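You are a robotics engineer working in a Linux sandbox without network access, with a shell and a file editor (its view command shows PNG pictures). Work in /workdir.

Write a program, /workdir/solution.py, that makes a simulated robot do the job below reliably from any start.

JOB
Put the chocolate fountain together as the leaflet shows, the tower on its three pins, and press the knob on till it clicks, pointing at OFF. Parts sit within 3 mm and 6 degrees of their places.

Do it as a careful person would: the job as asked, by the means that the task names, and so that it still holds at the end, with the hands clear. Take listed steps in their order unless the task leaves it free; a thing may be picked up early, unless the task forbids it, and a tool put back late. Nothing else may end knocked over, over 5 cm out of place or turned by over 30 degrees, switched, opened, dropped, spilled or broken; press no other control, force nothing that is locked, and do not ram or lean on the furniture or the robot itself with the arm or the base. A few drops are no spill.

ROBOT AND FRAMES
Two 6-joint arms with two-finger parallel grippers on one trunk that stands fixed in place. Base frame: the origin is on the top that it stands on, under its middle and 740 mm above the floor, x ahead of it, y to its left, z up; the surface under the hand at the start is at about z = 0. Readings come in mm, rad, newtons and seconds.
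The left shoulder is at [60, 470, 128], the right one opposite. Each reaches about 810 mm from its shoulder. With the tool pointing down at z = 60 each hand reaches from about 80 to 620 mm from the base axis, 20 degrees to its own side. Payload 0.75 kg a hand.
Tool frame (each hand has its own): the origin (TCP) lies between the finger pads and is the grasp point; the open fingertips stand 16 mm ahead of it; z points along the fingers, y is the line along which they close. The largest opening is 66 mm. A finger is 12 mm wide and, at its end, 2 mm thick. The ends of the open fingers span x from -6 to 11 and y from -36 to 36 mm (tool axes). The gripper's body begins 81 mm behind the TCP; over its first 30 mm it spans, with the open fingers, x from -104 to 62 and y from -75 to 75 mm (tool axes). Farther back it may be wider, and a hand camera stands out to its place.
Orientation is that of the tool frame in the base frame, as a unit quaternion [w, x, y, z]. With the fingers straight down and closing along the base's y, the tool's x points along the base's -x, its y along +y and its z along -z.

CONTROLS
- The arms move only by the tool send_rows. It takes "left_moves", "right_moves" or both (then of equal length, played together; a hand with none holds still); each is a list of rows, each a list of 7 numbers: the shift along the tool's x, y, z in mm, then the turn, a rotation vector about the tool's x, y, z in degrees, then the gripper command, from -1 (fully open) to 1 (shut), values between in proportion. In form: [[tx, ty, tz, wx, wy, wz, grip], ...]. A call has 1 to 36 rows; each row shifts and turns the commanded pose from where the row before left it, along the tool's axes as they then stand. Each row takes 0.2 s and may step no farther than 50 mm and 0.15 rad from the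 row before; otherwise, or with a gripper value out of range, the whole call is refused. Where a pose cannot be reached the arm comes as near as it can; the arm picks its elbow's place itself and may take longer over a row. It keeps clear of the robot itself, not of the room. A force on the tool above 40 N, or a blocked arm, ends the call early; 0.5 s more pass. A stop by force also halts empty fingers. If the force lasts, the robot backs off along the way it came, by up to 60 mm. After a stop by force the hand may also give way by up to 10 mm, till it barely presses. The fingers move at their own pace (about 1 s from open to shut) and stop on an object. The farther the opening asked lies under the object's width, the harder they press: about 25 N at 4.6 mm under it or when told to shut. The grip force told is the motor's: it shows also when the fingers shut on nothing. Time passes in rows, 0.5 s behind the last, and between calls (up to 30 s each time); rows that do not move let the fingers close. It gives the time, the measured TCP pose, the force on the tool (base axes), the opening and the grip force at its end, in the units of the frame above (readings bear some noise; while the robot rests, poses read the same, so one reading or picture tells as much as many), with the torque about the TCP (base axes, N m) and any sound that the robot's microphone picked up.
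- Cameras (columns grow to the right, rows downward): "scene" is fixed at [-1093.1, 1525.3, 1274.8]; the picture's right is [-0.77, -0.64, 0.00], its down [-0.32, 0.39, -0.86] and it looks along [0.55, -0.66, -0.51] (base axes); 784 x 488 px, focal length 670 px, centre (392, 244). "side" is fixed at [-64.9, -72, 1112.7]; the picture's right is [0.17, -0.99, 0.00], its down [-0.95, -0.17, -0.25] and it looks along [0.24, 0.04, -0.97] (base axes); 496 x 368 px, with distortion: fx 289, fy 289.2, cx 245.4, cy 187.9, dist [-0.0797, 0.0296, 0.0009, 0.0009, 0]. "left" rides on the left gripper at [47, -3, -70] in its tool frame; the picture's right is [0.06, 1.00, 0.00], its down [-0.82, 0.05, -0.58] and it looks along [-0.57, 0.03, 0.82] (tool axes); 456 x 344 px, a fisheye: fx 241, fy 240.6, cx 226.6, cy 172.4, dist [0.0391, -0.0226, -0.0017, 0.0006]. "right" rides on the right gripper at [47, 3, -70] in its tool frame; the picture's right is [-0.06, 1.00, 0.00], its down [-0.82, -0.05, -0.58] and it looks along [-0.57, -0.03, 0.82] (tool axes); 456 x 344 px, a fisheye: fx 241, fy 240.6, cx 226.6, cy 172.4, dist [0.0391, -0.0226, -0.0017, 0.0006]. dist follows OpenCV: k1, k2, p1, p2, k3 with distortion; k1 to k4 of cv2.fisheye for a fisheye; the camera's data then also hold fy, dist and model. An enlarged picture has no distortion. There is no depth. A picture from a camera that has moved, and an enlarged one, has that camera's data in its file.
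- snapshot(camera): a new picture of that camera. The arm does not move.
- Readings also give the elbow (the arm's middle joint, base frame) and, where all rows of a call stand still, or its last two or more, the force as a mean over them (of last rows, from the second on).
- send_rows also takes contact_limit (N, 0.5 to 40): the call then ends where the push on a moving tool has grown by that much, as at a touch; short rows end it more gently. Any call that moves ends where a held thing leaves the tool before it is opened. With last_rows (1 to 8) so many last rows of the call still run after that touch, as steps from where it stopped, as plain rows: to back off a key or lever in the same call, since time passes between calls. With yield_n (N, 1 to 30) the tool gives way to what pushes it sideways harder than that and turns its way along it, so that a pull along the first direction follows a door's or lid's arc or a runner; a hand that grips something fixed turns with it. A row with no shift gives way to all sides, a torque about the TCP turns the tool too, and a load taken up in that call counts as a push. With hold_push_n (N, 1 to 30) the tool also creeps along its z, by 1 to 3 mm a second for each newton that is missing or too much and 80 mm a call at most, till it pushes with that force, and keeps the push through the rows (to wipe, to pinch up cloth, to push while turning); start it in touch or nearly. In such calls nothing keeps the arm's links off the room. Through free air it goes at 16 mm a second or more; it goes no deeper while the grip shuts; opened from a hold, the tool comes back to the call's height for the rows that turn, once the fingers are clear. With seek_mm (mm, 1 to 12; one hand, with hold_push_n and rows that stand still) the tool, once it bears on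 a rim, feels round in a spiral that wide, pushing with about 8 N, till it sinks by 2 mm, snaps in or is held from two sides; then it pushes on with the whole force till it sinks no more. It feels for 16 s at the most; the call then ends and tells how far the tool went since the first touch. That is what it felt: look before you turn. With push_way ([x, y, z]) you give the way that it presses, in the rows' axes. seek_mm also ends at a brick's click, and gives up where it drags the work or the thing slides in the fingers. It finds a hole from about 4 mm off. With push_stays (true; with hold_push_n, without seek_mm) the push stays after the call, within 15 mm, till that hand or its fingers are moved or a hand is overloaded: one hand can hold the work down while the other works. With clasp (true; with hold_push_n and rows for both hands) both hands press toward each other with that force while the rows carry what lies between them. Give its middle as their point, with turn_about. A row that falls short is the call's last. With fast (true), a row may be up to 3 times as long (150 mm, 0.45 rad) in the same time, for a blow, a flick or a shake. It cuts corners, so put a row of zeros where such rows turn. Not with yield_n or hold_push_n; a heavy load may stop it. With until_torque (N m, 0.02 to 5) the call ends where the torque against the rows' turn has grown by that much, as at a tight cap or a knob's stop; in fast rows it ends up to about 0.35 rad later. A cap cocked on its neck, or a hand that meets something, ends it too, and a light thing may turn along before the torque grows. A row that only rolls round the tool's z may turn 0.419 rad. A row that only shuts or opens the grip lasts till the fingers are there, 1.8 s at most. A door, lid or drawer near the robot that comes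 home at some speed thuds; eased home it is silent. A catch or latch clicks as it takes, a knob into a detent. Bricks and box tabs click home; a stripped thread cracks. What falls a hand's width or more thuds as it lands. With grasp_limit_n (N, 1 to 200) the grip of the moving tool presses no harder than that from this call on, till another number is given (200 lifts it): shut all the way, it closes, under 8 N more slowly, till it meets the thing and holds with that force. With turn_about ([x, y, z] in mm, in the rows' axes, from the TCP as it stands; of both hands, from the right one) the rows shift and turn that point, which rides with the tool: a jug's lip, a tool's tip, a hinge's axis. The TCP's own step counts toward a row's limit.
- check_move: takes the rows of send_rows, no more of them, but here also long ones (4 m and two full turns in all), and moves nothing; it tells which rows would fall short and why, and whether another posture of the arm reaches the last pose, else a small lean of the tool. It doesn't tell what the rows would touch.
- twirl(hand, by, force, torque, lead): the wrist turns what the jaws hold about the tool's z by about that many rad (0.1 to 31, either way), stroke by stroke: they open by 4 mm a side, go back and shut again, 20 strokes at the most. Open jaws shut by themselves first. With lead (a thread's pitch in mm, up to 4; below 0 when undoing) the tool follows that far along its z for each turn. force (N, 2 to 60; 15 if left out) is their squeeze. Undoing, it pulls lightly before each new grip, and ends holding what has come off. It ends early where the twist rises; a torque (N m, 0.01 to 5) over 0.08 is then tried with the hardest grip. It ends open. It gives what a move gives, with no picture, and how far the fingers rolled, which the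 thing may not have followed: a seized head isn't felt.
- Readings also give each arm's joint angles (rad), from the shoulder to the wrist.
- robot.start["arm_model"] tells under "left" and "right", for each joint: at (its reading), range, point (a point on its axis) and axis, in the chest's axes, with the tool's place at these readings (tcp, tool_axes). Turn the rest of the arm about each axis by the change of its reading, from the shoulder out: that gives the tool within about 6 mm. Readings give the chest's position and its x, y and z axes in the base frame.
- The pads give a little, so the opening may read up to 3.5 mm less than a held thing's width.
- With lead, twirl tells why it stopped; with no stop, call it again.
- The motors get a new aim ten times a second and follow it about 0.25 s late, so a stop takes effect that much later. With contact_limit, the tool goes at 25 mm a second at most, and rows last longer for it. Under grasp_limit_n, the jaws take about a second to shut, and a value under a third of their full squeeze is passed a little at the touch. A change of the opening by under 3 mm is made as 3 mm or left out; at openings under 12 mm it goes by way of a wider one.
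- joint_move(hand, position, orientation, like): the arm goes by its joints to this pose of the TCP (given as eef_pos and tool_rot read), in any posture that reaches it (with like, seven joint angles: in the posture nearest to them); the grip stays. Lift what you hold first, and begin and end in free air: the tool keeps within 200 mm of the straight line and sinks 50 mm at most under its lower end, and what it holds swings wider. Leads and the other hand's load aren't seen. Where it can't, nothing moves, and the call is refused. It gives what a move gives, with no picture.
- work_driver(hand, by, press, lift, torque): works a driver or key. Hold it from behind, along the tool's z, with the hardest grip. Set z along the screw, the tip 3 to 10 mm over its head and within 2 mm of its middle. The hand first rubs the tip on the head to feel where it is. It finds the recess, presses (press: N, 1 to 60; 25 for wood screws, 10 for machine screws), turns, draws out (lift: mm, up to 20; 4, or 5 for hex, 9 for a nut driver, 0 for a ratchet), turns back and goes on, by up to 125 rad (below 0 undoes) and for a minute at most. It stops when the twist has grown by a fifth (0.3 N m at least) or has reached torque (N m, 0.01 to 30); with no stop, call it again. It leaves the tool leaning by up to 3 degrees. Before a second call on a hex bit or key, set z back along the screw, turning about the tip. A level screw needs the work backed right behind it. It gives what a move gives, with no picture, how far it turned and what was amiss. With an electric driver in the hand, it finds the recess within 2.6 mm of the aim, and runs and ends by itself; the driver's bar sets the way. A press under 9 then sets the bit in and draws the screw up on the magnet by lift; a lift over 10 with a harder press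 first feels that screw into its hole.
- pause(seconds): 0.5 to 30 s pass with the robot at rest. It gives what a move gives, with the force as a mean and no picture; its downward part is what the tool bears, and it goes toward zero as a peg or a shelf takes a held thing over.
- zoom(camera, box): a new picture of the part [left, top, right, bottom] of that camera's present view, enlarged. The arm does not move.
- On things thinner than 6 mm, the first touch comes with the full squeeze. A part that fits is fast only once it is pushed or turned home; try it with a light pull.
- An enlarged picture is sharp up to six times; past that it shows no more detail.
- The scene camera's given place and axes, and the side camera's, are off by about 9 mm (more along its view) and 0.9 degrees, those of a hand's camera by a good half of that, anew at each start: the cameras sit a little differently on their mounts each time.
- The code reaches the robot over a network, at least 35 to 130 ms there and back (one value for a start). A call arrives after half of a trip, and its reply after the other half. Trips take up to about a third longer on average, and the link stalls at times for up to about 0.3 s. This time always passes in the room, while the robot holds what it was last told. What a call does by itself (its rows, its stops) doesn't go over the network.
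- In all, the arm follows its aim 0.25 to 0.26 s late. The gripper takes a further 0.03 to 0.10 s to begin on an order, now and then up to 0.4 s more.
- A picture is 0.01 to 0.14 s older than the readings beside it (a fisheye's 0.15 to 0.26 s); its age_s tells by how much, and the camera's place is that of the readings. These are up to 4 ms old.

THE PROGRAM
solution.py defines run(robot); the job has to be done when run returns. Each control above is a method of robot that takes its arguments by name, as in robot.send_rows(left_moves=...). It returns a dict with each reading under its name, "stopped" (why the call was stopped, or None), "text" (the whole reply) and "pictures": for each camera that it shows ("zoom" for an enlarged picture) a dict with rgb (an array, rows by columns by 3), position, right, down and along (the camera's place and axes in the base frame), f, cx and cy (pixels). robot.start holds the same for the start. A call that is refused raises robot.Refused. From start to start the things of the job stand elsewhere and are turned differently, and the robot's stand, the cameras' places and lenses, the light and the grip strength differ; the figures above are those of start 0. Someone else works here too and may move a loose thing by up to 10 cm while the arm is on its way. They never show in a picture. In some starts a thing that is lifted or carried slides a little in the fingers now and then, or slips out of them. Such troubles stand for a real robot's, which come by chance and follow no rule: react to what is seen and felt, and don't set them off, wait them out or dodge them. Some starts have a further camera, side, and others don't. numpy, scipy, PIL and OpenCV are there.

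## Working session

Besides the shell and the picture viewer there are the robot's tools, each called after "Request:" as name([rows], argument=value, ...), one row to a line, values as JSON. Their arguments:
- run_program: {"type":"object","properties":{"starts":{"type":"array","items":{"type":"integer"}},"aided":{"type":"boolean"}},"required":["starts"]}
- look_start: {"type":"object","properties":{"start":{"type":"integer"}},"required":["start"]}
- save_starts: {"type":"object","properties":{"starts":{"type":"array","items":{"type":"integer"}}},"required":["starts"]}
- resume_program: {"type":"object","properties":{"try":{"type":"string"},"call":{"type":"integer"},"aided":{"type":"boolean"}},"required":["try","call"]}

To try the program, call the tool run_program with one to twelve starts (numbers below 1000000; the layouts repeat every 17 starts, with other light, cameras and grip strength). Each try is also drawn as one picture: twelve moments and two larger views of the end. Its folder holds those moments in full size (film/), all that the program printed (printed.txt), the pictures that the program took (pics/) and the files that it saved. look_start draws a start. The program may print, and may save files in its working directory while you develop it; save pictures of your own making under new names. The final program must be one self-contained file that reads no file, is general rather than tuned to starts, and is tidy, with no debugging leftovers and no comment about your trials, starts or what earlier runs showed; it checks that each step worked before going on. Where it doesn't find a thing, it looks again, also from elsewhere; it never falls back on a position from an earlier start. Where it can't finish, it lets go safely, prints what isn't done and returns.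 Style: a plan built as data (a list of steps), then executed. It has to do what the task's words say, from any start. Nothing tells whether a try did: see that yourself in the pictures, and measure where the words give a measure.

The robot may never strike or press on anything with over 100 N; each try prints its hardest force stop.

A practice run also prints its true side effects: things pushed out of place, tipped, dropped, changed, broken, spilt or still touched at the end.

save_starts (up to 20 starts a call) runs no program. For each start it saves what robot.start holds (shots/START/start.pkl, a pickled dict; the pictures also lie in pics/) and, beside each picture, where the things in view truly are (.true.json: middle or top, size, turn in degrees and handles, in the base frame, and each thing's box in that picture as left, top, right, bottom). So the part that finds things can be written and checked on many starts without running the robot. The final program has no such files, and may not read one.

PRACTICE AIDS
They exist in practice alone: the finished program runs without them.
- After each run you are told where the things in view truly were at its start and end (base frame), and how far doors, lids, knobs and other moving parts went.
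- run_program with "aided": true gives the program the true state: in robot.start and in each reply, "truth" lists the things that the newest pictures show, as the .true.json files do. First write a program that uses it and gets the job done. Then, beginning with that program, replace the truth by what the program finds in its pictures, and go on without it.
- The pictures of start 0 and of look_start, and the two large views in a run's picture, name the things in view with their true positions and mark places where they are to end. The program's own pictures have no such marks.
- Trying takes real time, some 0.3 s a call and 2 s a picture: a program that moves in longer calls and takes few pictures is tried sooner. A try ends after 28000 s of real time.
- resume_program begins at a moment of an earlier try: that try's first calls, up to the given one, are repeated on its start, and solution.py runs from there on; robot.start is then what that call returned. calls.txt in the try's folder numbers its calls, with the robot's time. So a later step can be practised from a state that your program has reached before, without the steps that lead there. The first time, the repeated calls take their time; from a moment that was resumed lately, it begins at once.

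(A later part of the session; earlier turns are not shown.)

```bash
cd /workdir; cat src/d_pictures.py src/e_arm.py src/f_world.py
```

```text
# ----------------------------------------------------------------------------------------------
# Pictures, and fitting a shape's edges to them
# ----------------------------------------------------------------------------------------------


class Picture:
    """One picture with its lens. Points are given in the camera's frame."""

    def __init__(self, data):
        self.rgb = np.ascontiguousarray(data["rgb"])
        self.size = np.array(self.rgb.shape[1::-1])
        self.f = np.array([data["f"], data.get("fy", data["f"])])
        self.centre = np.array([data["cx"], data["cy"]]) - PIXEL_CENTRE
        self.bend = data["dist"] if data.get("model") == "fisheye" else None
        self.levels = {}

    def project(self, points):
        points = np.atleast_2d(points)
        if self.bend is None:
            return points[:, :2] / np.maximum(points[:, 2:], 1e-3) * self.f + self.centre
        r = norm(points[:, :2], axis=1) + 1e-9
        angle = np.arctan2(r, points[:, 2]).clip(0, 1.5)
        bent = angle * np.polyval([*self.bend[::-1], 1], angle ** 2)
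        return points[:, :2] * (bent / r)[:, None] * self.f + self.centre

    def rays(self, pixels):
        xy = (np.atleast_2d(pixels) - self.centre) / self.f
        if self.bend is None:
            return unit(np.column_stack([xy, np.ones(len(xy))]))
        bent = norm(xy, axis=1) + 1e-9
        angle = bent
        for _ in range(5):
            angle = bent / np.polyval([*self.bend[::-1], 1], angle ** 2)
        return np.column_stack([xy * (np.sin(angle) / bent)[:, None], np.cos(angle)])

    def holds(self, pixels, margin=3):
        inside = ((pixels >= margin) & (pixels <= self.size - 1 - margin)).all(1)
        return inside if self.bend is None else inside & (norm((pixels - self.centre) / self.f, axis=1) < 1.05)

    def slopes(self, level):
        """The colour slopes at 1 / 2**level of the size, with their direction as a doubled angle."""
        if level not in self.levels:
            image = np.sqrt(self.rgb.astype(np.float32) + 4)
            for _ in range(level):
                image = cv2.pyrDown(image)
            image = cv2.GaussianBlur(image, (0, 0), 0.9 if level == 0 else 0.5)
            gx, gy = (cv2.Sobel(image, cv2.CV_32F, *order, scale=0.125) for order in ((1, 0), (0, 1)))
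            self.levels[level] = np.dstack([(gx * gx - gy * gy).sum(2), (2 * gx * gy).sum(2)])
        return self.levels[level]

    def edge_profiles(self, level, pixels, normals, reach):
        """How much of an edge there is at each step along the normals."""
        steps = np.arange(-reach, reach + 1)[None, :, None]
        line = pixels[:, None] / 2 ** level + steps * normals[:, None]
        tangents = normals[:, None, ::-1] * [-1, 1]
        slopes = sum(cv2.remap(self.slopes(level), (line + k * tangents).astype(np.float32), None, cv2.INTER_LINEAR)
                     for k in (-1.5, 0, 1.5)) / 3
        doubled = np.column_stack([normals[:, 0] ** 2 - normals[:, 1] ** 2, 2 * normals[:, 0] * normals[:, 1]])
        return np.sqrt(np.maximum((slopes * doubled[:, None]).sum(2), 0))


PIXEL_CENTRE = 0.5
EDGE_HALF = 0.12    # the slope at which an edge counts by half


def clearness(slope):
    return slope ** 2 / (slope ** 2 + EDGE_HALF ** 2)


def hidden(shape, pose, points):
    """Which points of the camera's frame a shape at this pose hides from the camera."""
    back = inv(pose)
    local = apply(back, points)
    return np.any([solid.hides(back[:3, 3], local) for solid in shape], axis=0)


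class Outline:
    """The edges of a shape that one picture should show, with the shape at a pose in the camera's frame."""

    def __init__(self, picture, shape, pose, others, spacing=5):
        self.picture = picture
        eye = inv(pose)[:3, 3]
        step = np.clip(spacing * norm(eye) / picture.f[0], 0.8, 8)
        points, tangents, outward = (np.vstack(a) for a in zip(*(solid.edges(eye, step) for solid in shape)))
        seen = apply(pose, points)
        keep = (seen[:, 2] > 15) & picture.holds(picture.project(seen))
        points, tangents, lifted = points[keep], tangents[keep], apply(pose, points + 0.12 * outward)[keep]
        keep = np.ones(len(points), bool)
        for other, other_pose in [(shape, pose), *others]:
            keep[keep] = ~hidden(other, other_pose, lifted[keep])
        self.points, self.tangents = points[keep], tangents[keep]

    def pixels(self, pose):
        return self.picture.project(apply(pose, self.points))

    def normals(self, pose):
        along = unit(self.picture.project(apply(pose, self.points + 0.05 * self.tangents)) - self.pixels(pose))
        return along[:, ::-1] * [-1, 1]

    def rates(self, pose):
        """How the pixels move with each of the pose's six freedoms."""
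        pixels = self.pixels(pose)
        return np.dstack([(self.pixels(pose @ nudge(1e-4 * e)) - pixels) / 1e-4 for e in np.eye(6)])

    def find_edges(self, pose, level, reach):
        """Offsets (pixels) and weights of the edges that cross each point's normal."""
        profile = self.picture.edge_profiles(level, self.pixels(pose), self.normals(pose), reach + 1)
        before, here, after = profile[:, :-2], profile[:, 1:-1], profile[:, 2:]
        peak = (here > before) & (here >= after)
        fine = 0.5 * (before - after) / np.minimum(before - 2 * here + after, -1e-9)
        return (np.arange(-reach, reach + 1) + np.where(peak, fine, 0)) * 2 ** level, peak * clearness(here)

    def shifts(self, pose, level, reach, count):
        """The shifts across the picture, up to some pixels, at which the outline meets most edges."""
        slopes = self.picture.slopes(level)
        reach = int(reach / 2 ** level) + 1
        pad = reach + 2
        pixels = np.round(self.pixels(pose) / 2 ** level).astype(int) + pad
        normals = self.normals(pose)
        bins = np.round(np.arctan2(normals[:, 1], normals[:, 0]) / np.pi * 12).astype(int) % 12
        score = np.zeros((2 * reach + 1,) * 2, np.float32)
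        for b in np.unique(bins):
            doubled = np.float32([np.cos(b * np.pi / 6), np.sin(b * np.pi / 6)])
            across = np.maximum(slopes @ doubled - 0.5 * norm(slopes, axis=2), 0)
            answer = np.pad(across / (across + 2 * EDGE_HALF ** 2), pad, constant_values=0.1)
            for u, v in pixels[bins == b]:
                score += answer[v - reach:v + reach + 1, u - reach:u + reach + 1]
        v, u = np.nonzero(score >= cv2.dilate(score, np.ones((5, 5))))
        best = np.argsort(-score[v, u])[:count]
        best = best[score[v, u][best] >= 0.75 * score.max()]
        return (np.column_stack([u, v])[best] - reach) * 2.0 ** level


class Fit:
    """A shape's pose in the camera's frame, drawn from a guess with a spread onto the edges of pictures."""

    def __init__(self, pictures, shape, guess, spread, others=(), pose=None):
        self.pictures, self.shape, self.others = pictures, shape, others
        self.guess, self.prior = guess, inv(spread + np.diag([1e-4] * 3 + [1e-8] * 3))
        self.pose = guess if pose is None else pose
        self.information = np.zeros((6, 6))
        self.pull = np.zeros(6)
        self.match, self.count = 0.0, 0

    def outlines(self, spacing=5):
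        outlines = [Outline(picture, self.shape, self.pose, self.others, spacing) for picture in self.pictures]
        return [outline for outline in outlines if len(outline.points) >= 6]

    def settle(self, widths):
        """Draws the outline to edges within ever smaller widths (pixels)."""
        for width in widths:
            level = int(np.clip(np.log2(width / 1.5), 0, 3))
            terms = []
            for outline in self.outlines(5 if level == 0 else 8):
                rates = np.einsum("nik,ni->nk", outline.rates(self.pose), outline.normals(self.pose))
                offsets, weights = outline.find_edges(self.pose, level, int(3 * width / 2 ** level) + 2)
                terms.append((rates, offsets, weights))
            if not terms:
                self.match, self.count = 0.0, 0
                return self
            rates, offsets, weights = (np.vstack(a) for a in zip(*terms))
            strayed = six_of(inv(self.guess) @ self.pose)
            change = np.zeros(6)
            for _ in range(6):
                near = weights * np.exp(-0.5 * ((offsets - (rates @ change)[:, None]) / width) ** 2)
                total = near.sum(1)
                aim = (near * offsets).sum(1) / (total + 1e-9)
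                trust = total / (total + 0.25) / (2 * width) ** 2
                self.information = rates.T @ (rates * trust[:, None])
                pull = rates.T @ (trust * aim)
                change = np.linalg.solve(self.information + self.prior, pull - self.prior @ strayed)
            self.pull = pull - self.information @ change
            self.pose = self.pose @ nudge(change)
            self.match, self.count = near.max(1).mean(), len(near)
        return self

    def surprise(self):
        strayed = six_of(inv(self.guess) @ self.pose)
        return strayed @ self.prior @ strayed


def fit_shape(pictures, shape, guess, spread, others=(), tries=3):
    """The best fit near a guess: shifts across the first picture are searched, the rest is drawn in."""
    best = Fit(pictures, shape, guess, spread, others)
    outline = Outline(pictures[0], shape, guess, others, 6)
    if len(outline.points) < 6:
        return best
    rates = outline.rates(guess)
    shift_rate = rates.mean(0)
    shift_spread = shift_rate @ spread @ shift_rate.T + np.eye(2)
    gain = spread @ shift_rate.T @ inv(shift_spread)
    rest = spread - gain @ shift_rate @ spread
    across = np.einsum("nik,ni->nk", rates, outline.normals(guess))
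    blur = np.sqrt(np.einsum("nk,kl,nl->n", across, rest, across).mean())
    extent = outline.pixels(guess).std(0).max()
    level = int(np.clip(np.log2(min(max(blur, 1), extent / 8) + 1e-3), 0, 3))
    reach = min(3 * np.sqrt(np.linalg.eigvalsh(shift_spread)[-1]) + 2, 200)
    widths = [w for w in (12, 8, 5, 3.3, 2.2) if w <= max(1.5 * 2 ** level, min(blur, extent / 8), 2.2)] + [1.5, 1.1]
    fits = []
    for shift in outline.shifts(guess, level, reach, tries):
        pose = guess @ nudge(gain @ shift)
        missing = outline.pixels(guess).mean(0) + shift - outline.pixels(pose).mean(0)
        fits.append(Fit(pictures, shape, guess, spread, others, pose @ nudge(gain @ missing)).settle(widths))
    return max(fits, key=lambda fit: fit.match - 0.002 * fit.surprise()).settle([1.1])
# ----------------------------------------------------------------------------------------------
# An arm's links, in a frame at its shoulder
# ----------------------------------------------------------------------------------------------

SIDES = ("left", "right")
OTHER = {"left": "right", "right": "left"}
UPPER_ARM, FOREARM, HAND = np.array([60.0, 0.0, 300.0]), 299.7, 199.7
JOINTS_LOW = np.array([-1.31, -1.2, 0.45, -2.5, 0.2, -2.9])     # clear of stops, body and singular postures
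JOINTS_HIGH = np.array([1.31, 1.17, 2.85, 2.5, 2.13, 2.9])
BACKWARD_LOW = np.array([-1.31, -1.2, 0.45, -0.5, -1.2, -2.9])  # the same with the wrist bent backward
BACKWARD_HIGH = np.array([1.31, 1.17, 2.85, 0.5, -0.2, 2.9])
JOINT_LEVERS = np.array([450.0, 450.0, 400.0, 150.0, 200.0, 60.0])
FULLY_OPEN = 65.9


def links(joints):
    """The joints' axes, a point on each, and the tool's pose."""
    waist = rot_z(joints[0])
    elbow = waist @ rot_y(joints[1]) @ UPPER_ARM
    forearm = waist @ rot_y(joints[1] + joints[2] - np.pi / 2)
    wrist = elbow + FOREARM * forearm[:, 0]
    bent = forearm @ rot_x(joints[3]) @ rot_y(joints[4])
    tool = bent @ rot_x(joints[5]) @ rot_y(np.pi / 2)
    axes = np.array([UP, waist[:, 1], waist[:, 1], forearm[:, 0], bent[:, 1], bent[:, 0]])
    points = np.array([0 * UP, 0 * UP, elbow, wrist, wrist, wrist])
    return axes, points, frame(wrist + HAND * tool[:, 2], tool)


def solve_joints(tool):
    """The joints for a tool pose, elbow up. The wrist bends backward only where that saves it half a roll."""
    wrist = tool[:3, 3] - HAND * tool[:3, 2]
    upper = norm(UPPER_ARM)
    far = np.clip(norm(wrist), 50, upper + FOREARM - 1e-6)
    rise = np.arctan2(wrist[2], np.hypot(wrist[0], wrist[1]))
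    waist = heading(wrist)
    shoulder = np.arctan2(UPPER_ARM[2], UPPER_ARM[0]) - rise - np.arccos((upper ** 2 + far ** 2 - FOREARM ** 2) / (2 * upper * far))
    pitch = np.arccos((FOREARM ** 2 + far ** 2 - upper ** 2) / (2 * FOREARM * far)) - rise
    w = (rot_z(waist) @ rot_y(pitch)).T @ tool[:3, :3] @ rot_y(-np.pi / 2)
    roll, bend, spin = np.arctan2(w[1, 0], -w[2, 0]), np.arccos(np.clip(w[0, 0], -1, 1)), np.arctan2(w[0, 1], w[0, 2])
    if abs(roll) > 2.57:
        roll, bend, spin = wrap(roll + np.pi), -bend, wrap(spin + np.pi)
    return np.array([waist, shoulder, pitch - shoulder + np.pi / 2, roll, bend, spin])


def limits(joints):
    return (JOINTS_LOW, JOINTS_HIGH) if joints[4] > 0 else (BACKWARD_LOW, BACKWARD_HIGH)


def leeway(joints):
    """How far each joint is from its limits."""
    low, high = limits(joints)
    return np.minimum(joints - low, high - joints)


def strain(joints):
    """How awkward a posture is; infinite beyond the joints' limits."""
    room = leeway(joints)
    return np.inf if room.min() < 0 else np.exp(-room / 0.15).sum() + 0.1 * joints[3] ** 2 + 0.05 * joints[5] ** 2 + 4 * (joints[4] < 0)


def pointing(azimuth, tilt):
    """Tool axes with the fingers leaning from straight down toward an azimuth, and closing level."""
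    return rot_z(azimuth) @ rot_y(np.pi - tilt)


def finger_balls(gap):
    """Small balls (x, y, z, radius) along the fingers' edges, in the tool's frame."""
    depths = [15, 6, -4, -15, -26, -38, -50, -63, -76]
    sections = [np.interp(depths, [-76, -45, -26, 16], edge) for edge in
                ([-28, -28, -15, 0.8], [22, 30, 17, 8.8], [5, 5, 5, 0.8], [23, 23, 19, 0.8])]
    return np.array([(x, side * (gap / 2 + y), z, 1.0) for z, x0, x1, y0, y1 in zip(depths, *sections)
                     for x in (x0, x1) for y in (y0, y1) for side in (-1, 1)])


HAND_BALLS = np.array([*((0, y, -100, 23) for y in range(-57, 58, 19)), (48, 0, -82, 20), (30, 0, -98, 20),
                       (-45, 0, -118, 26), (-80, -12, -128, 30), (-80, 12, -128, 30),
                       (0, 0, -135, 40), (0, 0, -168, 38), (0, 0, -200, 42)], float)


def arm_balls(shoulder, joints, tool_balls):
    """Balls that hold the arm, followed by those that ride with its tool, in the base frame."""
    _, points, tool = links(joints)
    elbow, wrist = points[2], points[3]
    centres = np.vstack([np.outer([0.3, 0.55, 0.8, 1], elbow), elbow + np.outer(np.arange(1, 6) / 6, wrist - elbow),
                         apply(tool, tool_balls[:, :3])])
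    return np.column_stack([apply(shoulder, centres), np.concatenate([[50, 40, 45, 55, 50, 45, 38, 38, 38], tool_balls[:, 3]])])
# ----------------------------------------------------------------------------------------------
# What is known of the world: a tree of poses with one Kalman filter over all their errors
# ----------------------------------------------------------------------------------------------

JOINT_ERRORS = np.diag(rad([0.8, 0.6, 0.7, 2.0, 1.2, 2.2]) ** 2)
FOOT_ERROR = spread_of(2.5, 0.25)
MOUNT_ERROR = spread_of(4.5, 0.5)
WOBBLE = spread_of(0.6, 0.15)       # what no calibration explains; it changes as the joints move
WOBBLE_RANGE = 0.6
FIT_ERROR = spread_of(0.1, 0.1)
DEPTH_ERROR = 0.004                 # of the distance: sizes are known no better


class World:
    """Each name has a pose in its parent's frame (None is the base frame) and six errors in its own."""

    def __init__(self):
        self.parent, self.local, self.slot = {}, {}, {}
        self.spread = np.zeros((0, 0))
        self.joints, self.joint_errors = {}, {}
        self.surveyed = False

    def add_arm(self, side, shoulder, joints, mount):
        self.joints[side], self.joint_errors[side] = joints, np.zeros(6)
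        self.put(side + " shoulder", None, frame(shoulder), FOOT_ERROR)
        self.put(side + " joints", side + " shoulder", np.eye(4), JOINT_ERRORS)
        self.put(side, side + " joints", np.eye(4), WOBBLE)
        self.put(side + " camera", side, mount, MOUNT_ERROR)

    def put(self, name, parent, local, spread):
        """Sets a pose anew, forgetting all that was known of it."""
        if name not in self.slot:
            self.slot[name] = slice(len(self.spread), len(self.spread) + 6)
            self.spread = block_diag(self.spread, spread)
        slot = self.slot[name]
        self.spread[slot], self.spread[:, slot] = 0, 0
        self.spread[slot, slot] = spread
        self.parent[name], self.local[name] = parent, local

    def loosen(self, name, spread):
        self.spread[self.slot[name], self.slot[name]] += spread

    def turn(self, name, yaw):
        """Turns a thing's frame about its own axis; what is known of that axis stays."""
        change = np.eye(len(self.spread))
        change[self.slot[name], self.slot[name]] = adjoint(upright(0 * UP, -yaw))
        self.spread = change @ self.spread @ change.T
        self.local[name] = self.local[name] @ upright(0 * UP, yaw)

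    def trace(self, name):
        """A pose in the base frame, and how it moves with each of the errors."""
        if name is None:
            return np.eye(4), np.zeros((6, len(self.spread)))
        pose, rates = self.trace(self.parent[name])
        if name.endswith(" joints"):
            side = name.split()[0]
            axes, points, tool = links(self.joints[side] + self.joint_errors[side])
            rates[:, self.slot[name]] = adjoint(pose) @ np.hstack([np.cross(points, axes), axes]).T
            return pose @ tool, rates
        pose = pose @ self.local[name]
        rates[:, self.slot[name]] = adjoint(pose)
        return pose, rates

    def relate(self, name, seen_from):
        (pose, rates), (origin, origin_rates) = self.trace(name), self.trace(seen_from)
        return inv(origin) @ pose, adjoint(inv(pose)) @ (rates - origin_rates)

    def pose(self, name, seen_from=None):
        return self.relate(name, seen_from)[0]

    def doubt(self, name, seen_from=None):
        rates = self.relate(name, seen_from)[1]
        return rates @ self.spread @ rates.T

    def hang(self, name, parent):
        """From now on the thing moves with another parent."""
        local, rates = self.relate(name, parent)
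        change = np.eye(len(self.spread))
        change[self.slot[name]] = rates
        self.spread = change @ self.spread @ change.T
        self.parent[name], self.local[name] = parent, local

    def move_arm(self, side, joints):
        kept = np.exp(-norm(joints - self.joints[side]) / WOBBLE_RANGE)
        slot = self.slot[side]
        self.spread[slot] *= kept
        self.spread[:, slot] *= kept
        self.loosen(side, (1 - kept ** 2) * WOBBLE)
        self.local[side] = nudge(kept * six_of(self.local[side]))
        self.joints[side] = joints

    def learn(self, name, seen_from, pose, information, pull=np.zeros(6)):
        """Takes in a measured pose with its information matrix and the pull that was left on it."""
        expected, rates = self.relate(name, seen_from)
        shared = self.spread @ rates.T
        depth = np.pad(DEPTH_ERROR * inv(pose)[:3, 3], (0, 3))
        gain = shared @ inv(information @ (rates @ shared + FIT_ERROR + np.outer(depth, depth)) + np.eye(6))
        change = gain @ (information @ six_of(inv(expected) @ pose) + pull)
        self.spread -= gain @ information @ shared.T
        self.spread = (self.spread + self.spread.T) / 2
        for each, slot in self.slot.items():
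            if each.endswith(" joints"):
                self.joint_errors[each.split()[0]] += change[slot]
            else:
                self.local[each] = self.local[each] @ nudge(change[slot])

    def joints_for(self, side, tool):
        """The joint readings at which the tool truly has this pose."""
        return solve_joints(inv(self.local[side + " shoulder"]) @ tool @ inv(self.local[side])) - self.joint_errors[side]

    def balls(self, side, joints, tool_balls):
        return arm_balls(self.local[side + " shoulder"], joints + self.joint_errors[side], tool_balls)
```

```bash
cd /workdir; cat src/g_motion.py src/h_planning.py src/z_run.py
```

```text
# ----------------------------------------------------------------------------------------------
# Moving the arms. Their joints are soft and stick, so each is led by what it would lag.
# ----------------------------------------------------------------------------------------------

OPEN, SHUT = -1.0, 1.0
ROWS_PER_CALL = 36
LANDING_NOISE = rad(0.35)
STIFFNESS = 1000 * np.array([100, 245, 400, 60, 130, 25])     # of the joints, in N mm a radian
ROW_UNITS = np.repeat([1, 180 / np.pi], 3)


class Trouble(Exception):
    """Something did not go as planned."""


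def read_pose(reply, side):
    w, x, y, z = reply[side + "_tool_rot"]
    return frame(reply[side + "_eef_pos"], Rotation.from_quat([x, y, z, w]).as_matrix())


def expected_lag(joints):
    """How far the joints sag from their command, and how wide their friction's dead band is."""
    load = np.hypot(*links(joints)[1][3, :2]) / 500
    return rad([0, 0.9 * load - 0.1, 0.25, 0, 0.05, 0]), rad([0.1, 0.5 + 0.5 * load, 0.35, 0.1, 0.2, 0.15])


class Arms:
    """Sends joint paths as rows and keeps the world's joint readings up to date."""

    def __init__(self, robot, world):
        self.robot, self.world, self.reply = robot, world, robot.start
        self.aim, self.shoulder = {}, {}
        self.grip = dict.fromkeys(SIDES, OPEN)
        self.extra_lead = {side: np.zeros((2, 6)) for side in SIDES}
        self.aim_unsure = set(SIDES)
        self.clicked = False        # whether the knob was last heard to snap on, not to pop off
        for side in SIDES:
            picture, tool = robot.start["pictures"][side], read_pose(robot.start, side)
            shoulder = np.add(robot.start["chest position"], robot.start["arm_model"][side]["point"][1])
            axes = Rotation.from_matrix(np.column_stack([picture[k] for k in ("right", "down", "along")])).as_matrix()
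            self.aim[side], self.shoulder[side] = tool, frame(shoulder)
            world.add_arm(side, shoulder, self.read_joints(side), inv(tool) @ frame(picture["position"], axes))

    def read_joints(self, side):
        return solve_joints(inv(self.shoulder[side]) @ read_pose(self.reply, side))

    def gap(self, side):
        return self.reply[side + "_finger_gap"]

    def take(self, reply):
        sounds = str(reply.get("heard"))
        if "snap" in sounds or "pop" in sounds:
            self.clicked = sounds.rfind("snap") > sounds.rfind("pop")
        if "left_eef_pos" in reply:
            self.reply = reply
            for side in SIDES:
                self.world.move_arm(side, self.read_joints(side))
        return reply

    def command(self, side, joints, ways):
        """The pose to command so that joints moving in these ways (-1, 0, 1) come to these readings."""
        sag, band = expected_lag(joints)
        down, up = self.extra_lead[side]
        lead = (up + down) / 2 - sag + ways * np.maximum(band + (up - down) / 2, 0)
        return self.shoulder[side] @ links(joints + lead)[2]

    def send(self, side, poses, **options):
        rows = []
        for pose in poses:
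            step = six_of(inv(self.aim[side]) @ pose)
            parts = int(max(norm(step[:3]) / 48, norm(step[3:]) / 0.145)) + 1
            for k in range(parts):
                row = np.round(six_of(inv(self.aim[side]) @ pose) / (parts - k) * ROW_UNITS, 1)
                self.aim[side] = self.aim[side] @ nudge(row / ROW_UNITS)
                rows.append([*row.tolist(), self.grip[side]])
        for first in range(0, len(rows), ROWS_PER_CALL):
            reply = self.take(self.robot.send_rows(**{side + "_moves": rows[first:first + ROWS_PER_CALL]}, **options))
            cut_short = reply["stopped"] or next((key for key in reply if "out of reach" in key), None)
            if cut_short:
                self.aim[side] = read_pose(reply, side)
                self.aim_unsure.add(side)
                raise Trouble(f"the {side} arm stopped short: {cut_short}")

    def follow(self, side, path, learning):
        """Goes through joint readings, one to a row, and then eases the lead off."""
        path = np.vstack([self.world.joints[side], path])
        needed = np.abs(path - path[0]).max(0) * JOINT_LEVERS > 0.3
        ways = np.sign(np.diff(path, axis=0)) * needed
        rows = [(path[0], ways[0]), *zip(path[1:], ways), (path[-1], ways[-1]), (path[-1], np.zeros(6))]
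        self.send(side, [self.command(side, *row) for row in rows])
        log("follow", side, data=dict(side=side, path=path, ways=ways[-1], read=self.world.joints[side], aim=solve_joints(inv(self.shoulder[side]) @ self.aim[side]), lead=self.extra_lead[side].copy(), held=[n for n, p in self.world.parent.items() if p == side and n in BULKS]))
        missed = np.clip(path[-1] - self.world.joints[side], -0.02, 0.02)
        missed = learning * (missed - np.clip(missed, -LANDING_NOISE, LANDING_NOISE) * [0.7, 0.4, 0.5, 0.8, 0.7, 0.8])
        self.extra_lead[side] += missed * np.array([ways[-1] < 0, ways[-1] > 0])

    def swing(self, side, stops, pace):
        """Goes by straight lines of the joints through some stops, at up to so many mm a row."""
        stops = np.vstack([self.world.joints[side], stops])
        run = np.concatenate([[0], np.cumsum(norm(np.diff(stops, axis=0) * [450, 450, 400, 280, 280, 280], axis=1) + 1e-6)])
        count = int(1.4 * run[-1] / pace) + 3
        speed = np.minimum(1, np.sin((np.arange(count) + 0.5) / count * np.pi) * 1.5)
        reached = np.cumsum(speed) / speed.sum() * run[-1]
        self.extra_lead[side] *= 0.8
        self.follow(side, np.column_stack([np.interp(reached, run, column) for column in stops.T]), 0.7)

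    def glide(self, side, goal, pace=6.0, learning=0.9):
        """Takes the tool along a straight line to a true pose, at so many mm a row."""
        start = self.world.pose(side)
        step = six_of(inv(start) @ goal)
        count = int(max(norm(step[:3]), 200 * norm(step[3:])) / pace) + 1
        shares = np.concatenate([np.arange(1, count), [count - 0.25] * (count > 1), [count]]) / count
        path = np.array([self.world.joints_for(side, start @ nudge(share * step)) for share in shares])
        if min(leeway(joints).min() for joints in path) < -0.04 or (path[:, 4] * self.world.joints[side][4] < 0).any():
            raise Trouble(f"the {side} arm cannot reach along its line")
        self.follow(side, path, learning)

    def miss(self, side, goal, point):
        """How far a point that rides with the tool is from where the goal would put it."""
        return apply(goal, point) - apply(self.world.pose(side), point)

    def trim(self, side, goal, point=TIP, within=0.4, tries=6):
        """Glides to a pose again and again till a point of the tool is there."""
        for _ in range(tries):
            if norm(self.miss(side, goal, point) * [1, 1, 0.4]) < within and norm(rotvec(inv(goal) @ self.world.pose(side))) < 0.015:
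                return
            self.glide(side, goal)

    def push(self, side, force):
        """Presses straight down for a moment: each joint is led as far as its share of the force bends it."""
        joints = self.world.joints[side]
        axes, points, tool = links(joints)
        bend = np.cross(axes, apply(tool, TIP) - points) @ (-force * UP) / STIFFNESS
        ways = np.sign(bend) * (np.abs(bend) > 0.002)
        shares = (0.25, 0.5, 0.75, 1, 1, 1, 1, 0.6, 0.2, 0)
        self.send(side, [self.command(side, joints + share * bend, ways * (share > 0)) for share in shares])

    def seek(self, side, force, width):
        """Presses down, feeling round for a hole, till the tool sinks no more."""
        rows = [[0, 0, 0, 0, 0, 0, self.grip[side]]] * 8
        way = self.world.pose(side)[:3, :3].T @ -UP
        self.take(self.robot.send_rows(**{side + "_moves": rows}, hold_push_n=force, push_way=way.tolist(), seek_mm=width))
        self.aim[side] = read_pose(self.reply, side)
        self.aim_unsure.add(side)

    def set_grip(self, side, grip):
        self.grip[side] = grip
        self.send(side, [self.aim[side]] * 3)

    def open_to(self, side, gap):
        self.set_grip(side, float(1 - 2 * gap / FULLY_OPEN))

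    def regain_aim(self, side):
        """After a stop the commanded pose is not known exactly; a move by the joints sets it anew."""
        if side in self.aim_unsure:
            pose = self.command(side, self.world.joints[side], np.zeros(6))
            x, y, z, w = Rotation.from_matrix(pose[:3, :3]).as_quat().tolist()
            with suppress(self.robot.Refused):
                self.take(self.robot.joint_move(hand=side, position=pose[:3, 3].tolist(), orientation=[w, x, y, z],
                                                like=self.reply[side + "_joint angles"]))
                self.aim[side] = pose
            self.aim_unsure.remove(side)
# ----------------------------------------------------------------------------------------------
# Keeping clear: postures, paths and places to look from
# ----------------------------------------------------------------------------------------------

HOME = np.array([0, -0.55, 1.55, 0, 1.6, 0])
TRAVEL_ROOM = 18.0
UNSEEN = [Block(box((-400, 900), (-900, 900), (-10, 175)), drawn=False),    # what may stand where nothing is known yet
          Block([(x, y, z) for x, z in ((390, 0), (520, 275), (900, 275), (900, 0)) for y in (-900, 900)], drawn=False)]


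class Room:
    """What is in the way of one arm as the world stands now; the other arm may be given in several postures."""

    def __init__(self, world, side, gap=FULLY_OPEN, without=(), other_postures=None):
        self.world, self.side = world, side
        standing = [name for name in BULKS if name in world.slot and name not in without and world.parent[name] not in SIDES]
        self.obstacles = [(inv(world.pose(name)), block) for name in standing for block in BULKS[name]]
        self.obstacles += [(inv(pose), block) for pose, block in ROBOT_BULKS]
        self.obstacles += [(np.eye(4), block) for block in UNSEEN if not world.surveyed]
        self.feet = [(inv(world.pose(each + " shoulder")), block) for each in SIDES for block in ARM_FOOT]
        self.wall = apply(world.pose("leaflet"), (193, 0, 0))[0] if "leaflet" in world.slot else 700.0
        self.tool_balls = np.vstack([HAND_BALLS, finger_balls(gap), self.load(side)])
        other = OTHER[side]
        other_balls = np.vstack([HAND_BALLS, [(0, y, z, r) for y in (-35, 35) for z, r in ((0, 22), (-50, 35))], self.load(other)[::3]])
        self.other = np.vstack([world.balls(other, joints, other_balls) for joints in other_postures or [world.joints[other]]])

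    def load(self, side):
        held = [name for name in BULKS if self.world.parent.get(name) == side]
        return np.vstack([np.zeros((0, 4)), *(part_balls(name, self.world.local[name]) for name in held)])

    def free(self, points, obstacles=None):
        """How far points are from everything that stands."""
        return np.min([block.distance(apply(back, points)) for back, block in obstacles or self.obstacles], axis=0)

    def from_other_arm(self, points):
        return (cdist(points, self.other[:, :3]) - self.other[:, 3]).min(1)

    def room(self, postures):
        """The least distance between the arm and anything else, for each posture."""
        balls = np.array([self.world.balls(self.side, joints, self.tool_balls) for joints in postures])
        points, radii = balls[:, 4:, :3].reshape(-1, 3), balls[:, 4:, 3].ravel()
        free = np.min([self.free(points, self.obstacles + self.feet), points[:, 2], self.wall - points[:, 0],
                       self.from_other_arm(points) - 15], axis=0)
        return (free - radii).reshape(len(balls), -1).min(1)

    def passable(self, start, goal, distance):
        """Whether a straight line of the joints keeps a distance; near the ends it may be less."""
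        path = np.linspace(start, goal, int(np.abs((goal - start) * JOINT_LEVERS).sum() / 20) + 2)
        run = np.linspace(0, norm((goal - start) * JOINT_LEVERS), len(path))
        first, last = self.room(path[[0, -1]])
        wanted = np.minimum(distance, np.minimum(first - 1 + 0.1 * run, last - 1 + 0.1 * run[::-1]))
        return all((self.room(path[k::4]) >= wanted[k::4]).all() for k in range(min(4, len(path))))

    def exits(self, joints):
        """Postures above, behind and around one, to go by."""
        tool = links(joints)[2]
        back = -unit(tool[:3, 3] * [1, 1, 0])
        shifts = [up * UP + way * back for up, way in ((50, 0), (110, 0), (110, 60), (190, 20), (190, 120), (280, 100))]
        shifts += [polar(reach, a, up) for reach, up in ((45, 10), (90, 70)) for a in around(8)] + [-70 * tool[:3, 2]]
        return [solve_joints(shifted(tool, shift)) for shift in shifts]

    def route(self, goal):
        """The stops of a clear way from the present joints to a goal, as wide a one as there is."""
        start = self.world.joints[self.side]
        if self.passable(start, goal, TRAVEL_ROOM):
            return [goal]
        detours = np.random.default_rng(0).normal([0, -0.45, 0, 0, 0, 0], [0.35, 0.25, 0.3, 0.3, 0.3, 0.3], (30, 6)) + (start + goal) / 2
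        stops = np.array([np.clip(stop, *limits(stop)) for stop in (*self.exits(start), *self.exits(goal), *detours, HOME)])
        for distance in (TRAVEL_ROOM, 11, 5):
            way = self.shortest_way(np.vstack([start, goal, stops[self.room(stops) > distance]]), distance)
            if way is not None:
                return way
        raise Trouble(f"no clear way for the {self.side} arm")

    def shortest_way(self, stops, distance):
        """From the first stop to the second; legs are checked as the shortest way needs them."""
        lengths, clear = cdist(stops * JOINT_LEVERS, stops * JOINT_LEVERS) + 100, set()
        while True:
            distances, onward = dijkstra(lengths, indices=1, return_predecessors=True)
            if distances[0] == np.inf:
                return None
            way = [0]
            while way[-1] != 1:
                leg = way[-1], onward[way[-1]]
                if leg not in clear and not self.passable(*stops[list(leg)], distance):
                    lengths[leg] = lengths[leg[::-1]] = np.inf
                    break
                clear.add(leg)
                way.append(leg[1])
            else:
                return stops[way[1:]]

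    def viewpoints(self, target, slants, distances, size=40.0, bearing=None):
        """Postures, best first, whose camera has a point in clear sight in the free part of its picture.

        Slants are the wished angles of the line of sight from straight down, the first liked best.
        """
        mount = self.world.local[self.side + " camera"]
        sight = mount[:3, :3] @ rot_x(rad(14)) @ UP
        offset = np.arctan2(-sight[0], sight[2])
        options = []
        for (i, slant), (k, distance), azimuth in product(enumerate(slants), enumerate(distances), around(24)):
            axes = pointing(azimuth, rad(slant) - offset)
            eye = target - distance * axes @ sight
            joints = self.world.joints_for(self.side, frame(eye - axes @ mount[:3, 3], axes))
            aside = 0 if bearing is None else 3 * np.cos(azimuth - bearing) ** 2
            travel = 0.15 * norm(joints - self.world.joints[self.side])
            options.append((strain(joints) + 0.4 * i + 0.4 * k + aside + travel, joints, eye))
        for cost, joints, eye in sorted(options, key=lambda option: option[0]):
            if cost == np.inf:
                return
            line = eye + np.outer(np.linspace(0.1, 1 - size / norm(target - eye), 20), target - eye)
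            if self.room([joints])[0] > TRAVEL_ROOM + 5 and self.free(line).min() > 0 and self.from_other_arm(line).min() > 0:
                yield joints


def part_balls(name, pose):
    corners = apply(pose, np.vstack([block.corners for block in BULKS[name]]))
    return np.column_stack([corners, np.zeros(len(corners))])
def run(robot):
    worker = Worker(robot)
    to_do = list(PLAN)
    try:
        worker.survey()
        while to_do:
            worker.carry_out(to_do[0])
            to_do.pop(0)
        to_do = worker.inspect()
    except Exception as error:
        print(f"Giving up: {error}")
    worker.retire(to_do)
    print("Not in place: " + ", ".join(step.part for step in to_do) if to_do else "The fountain is put together.")
```

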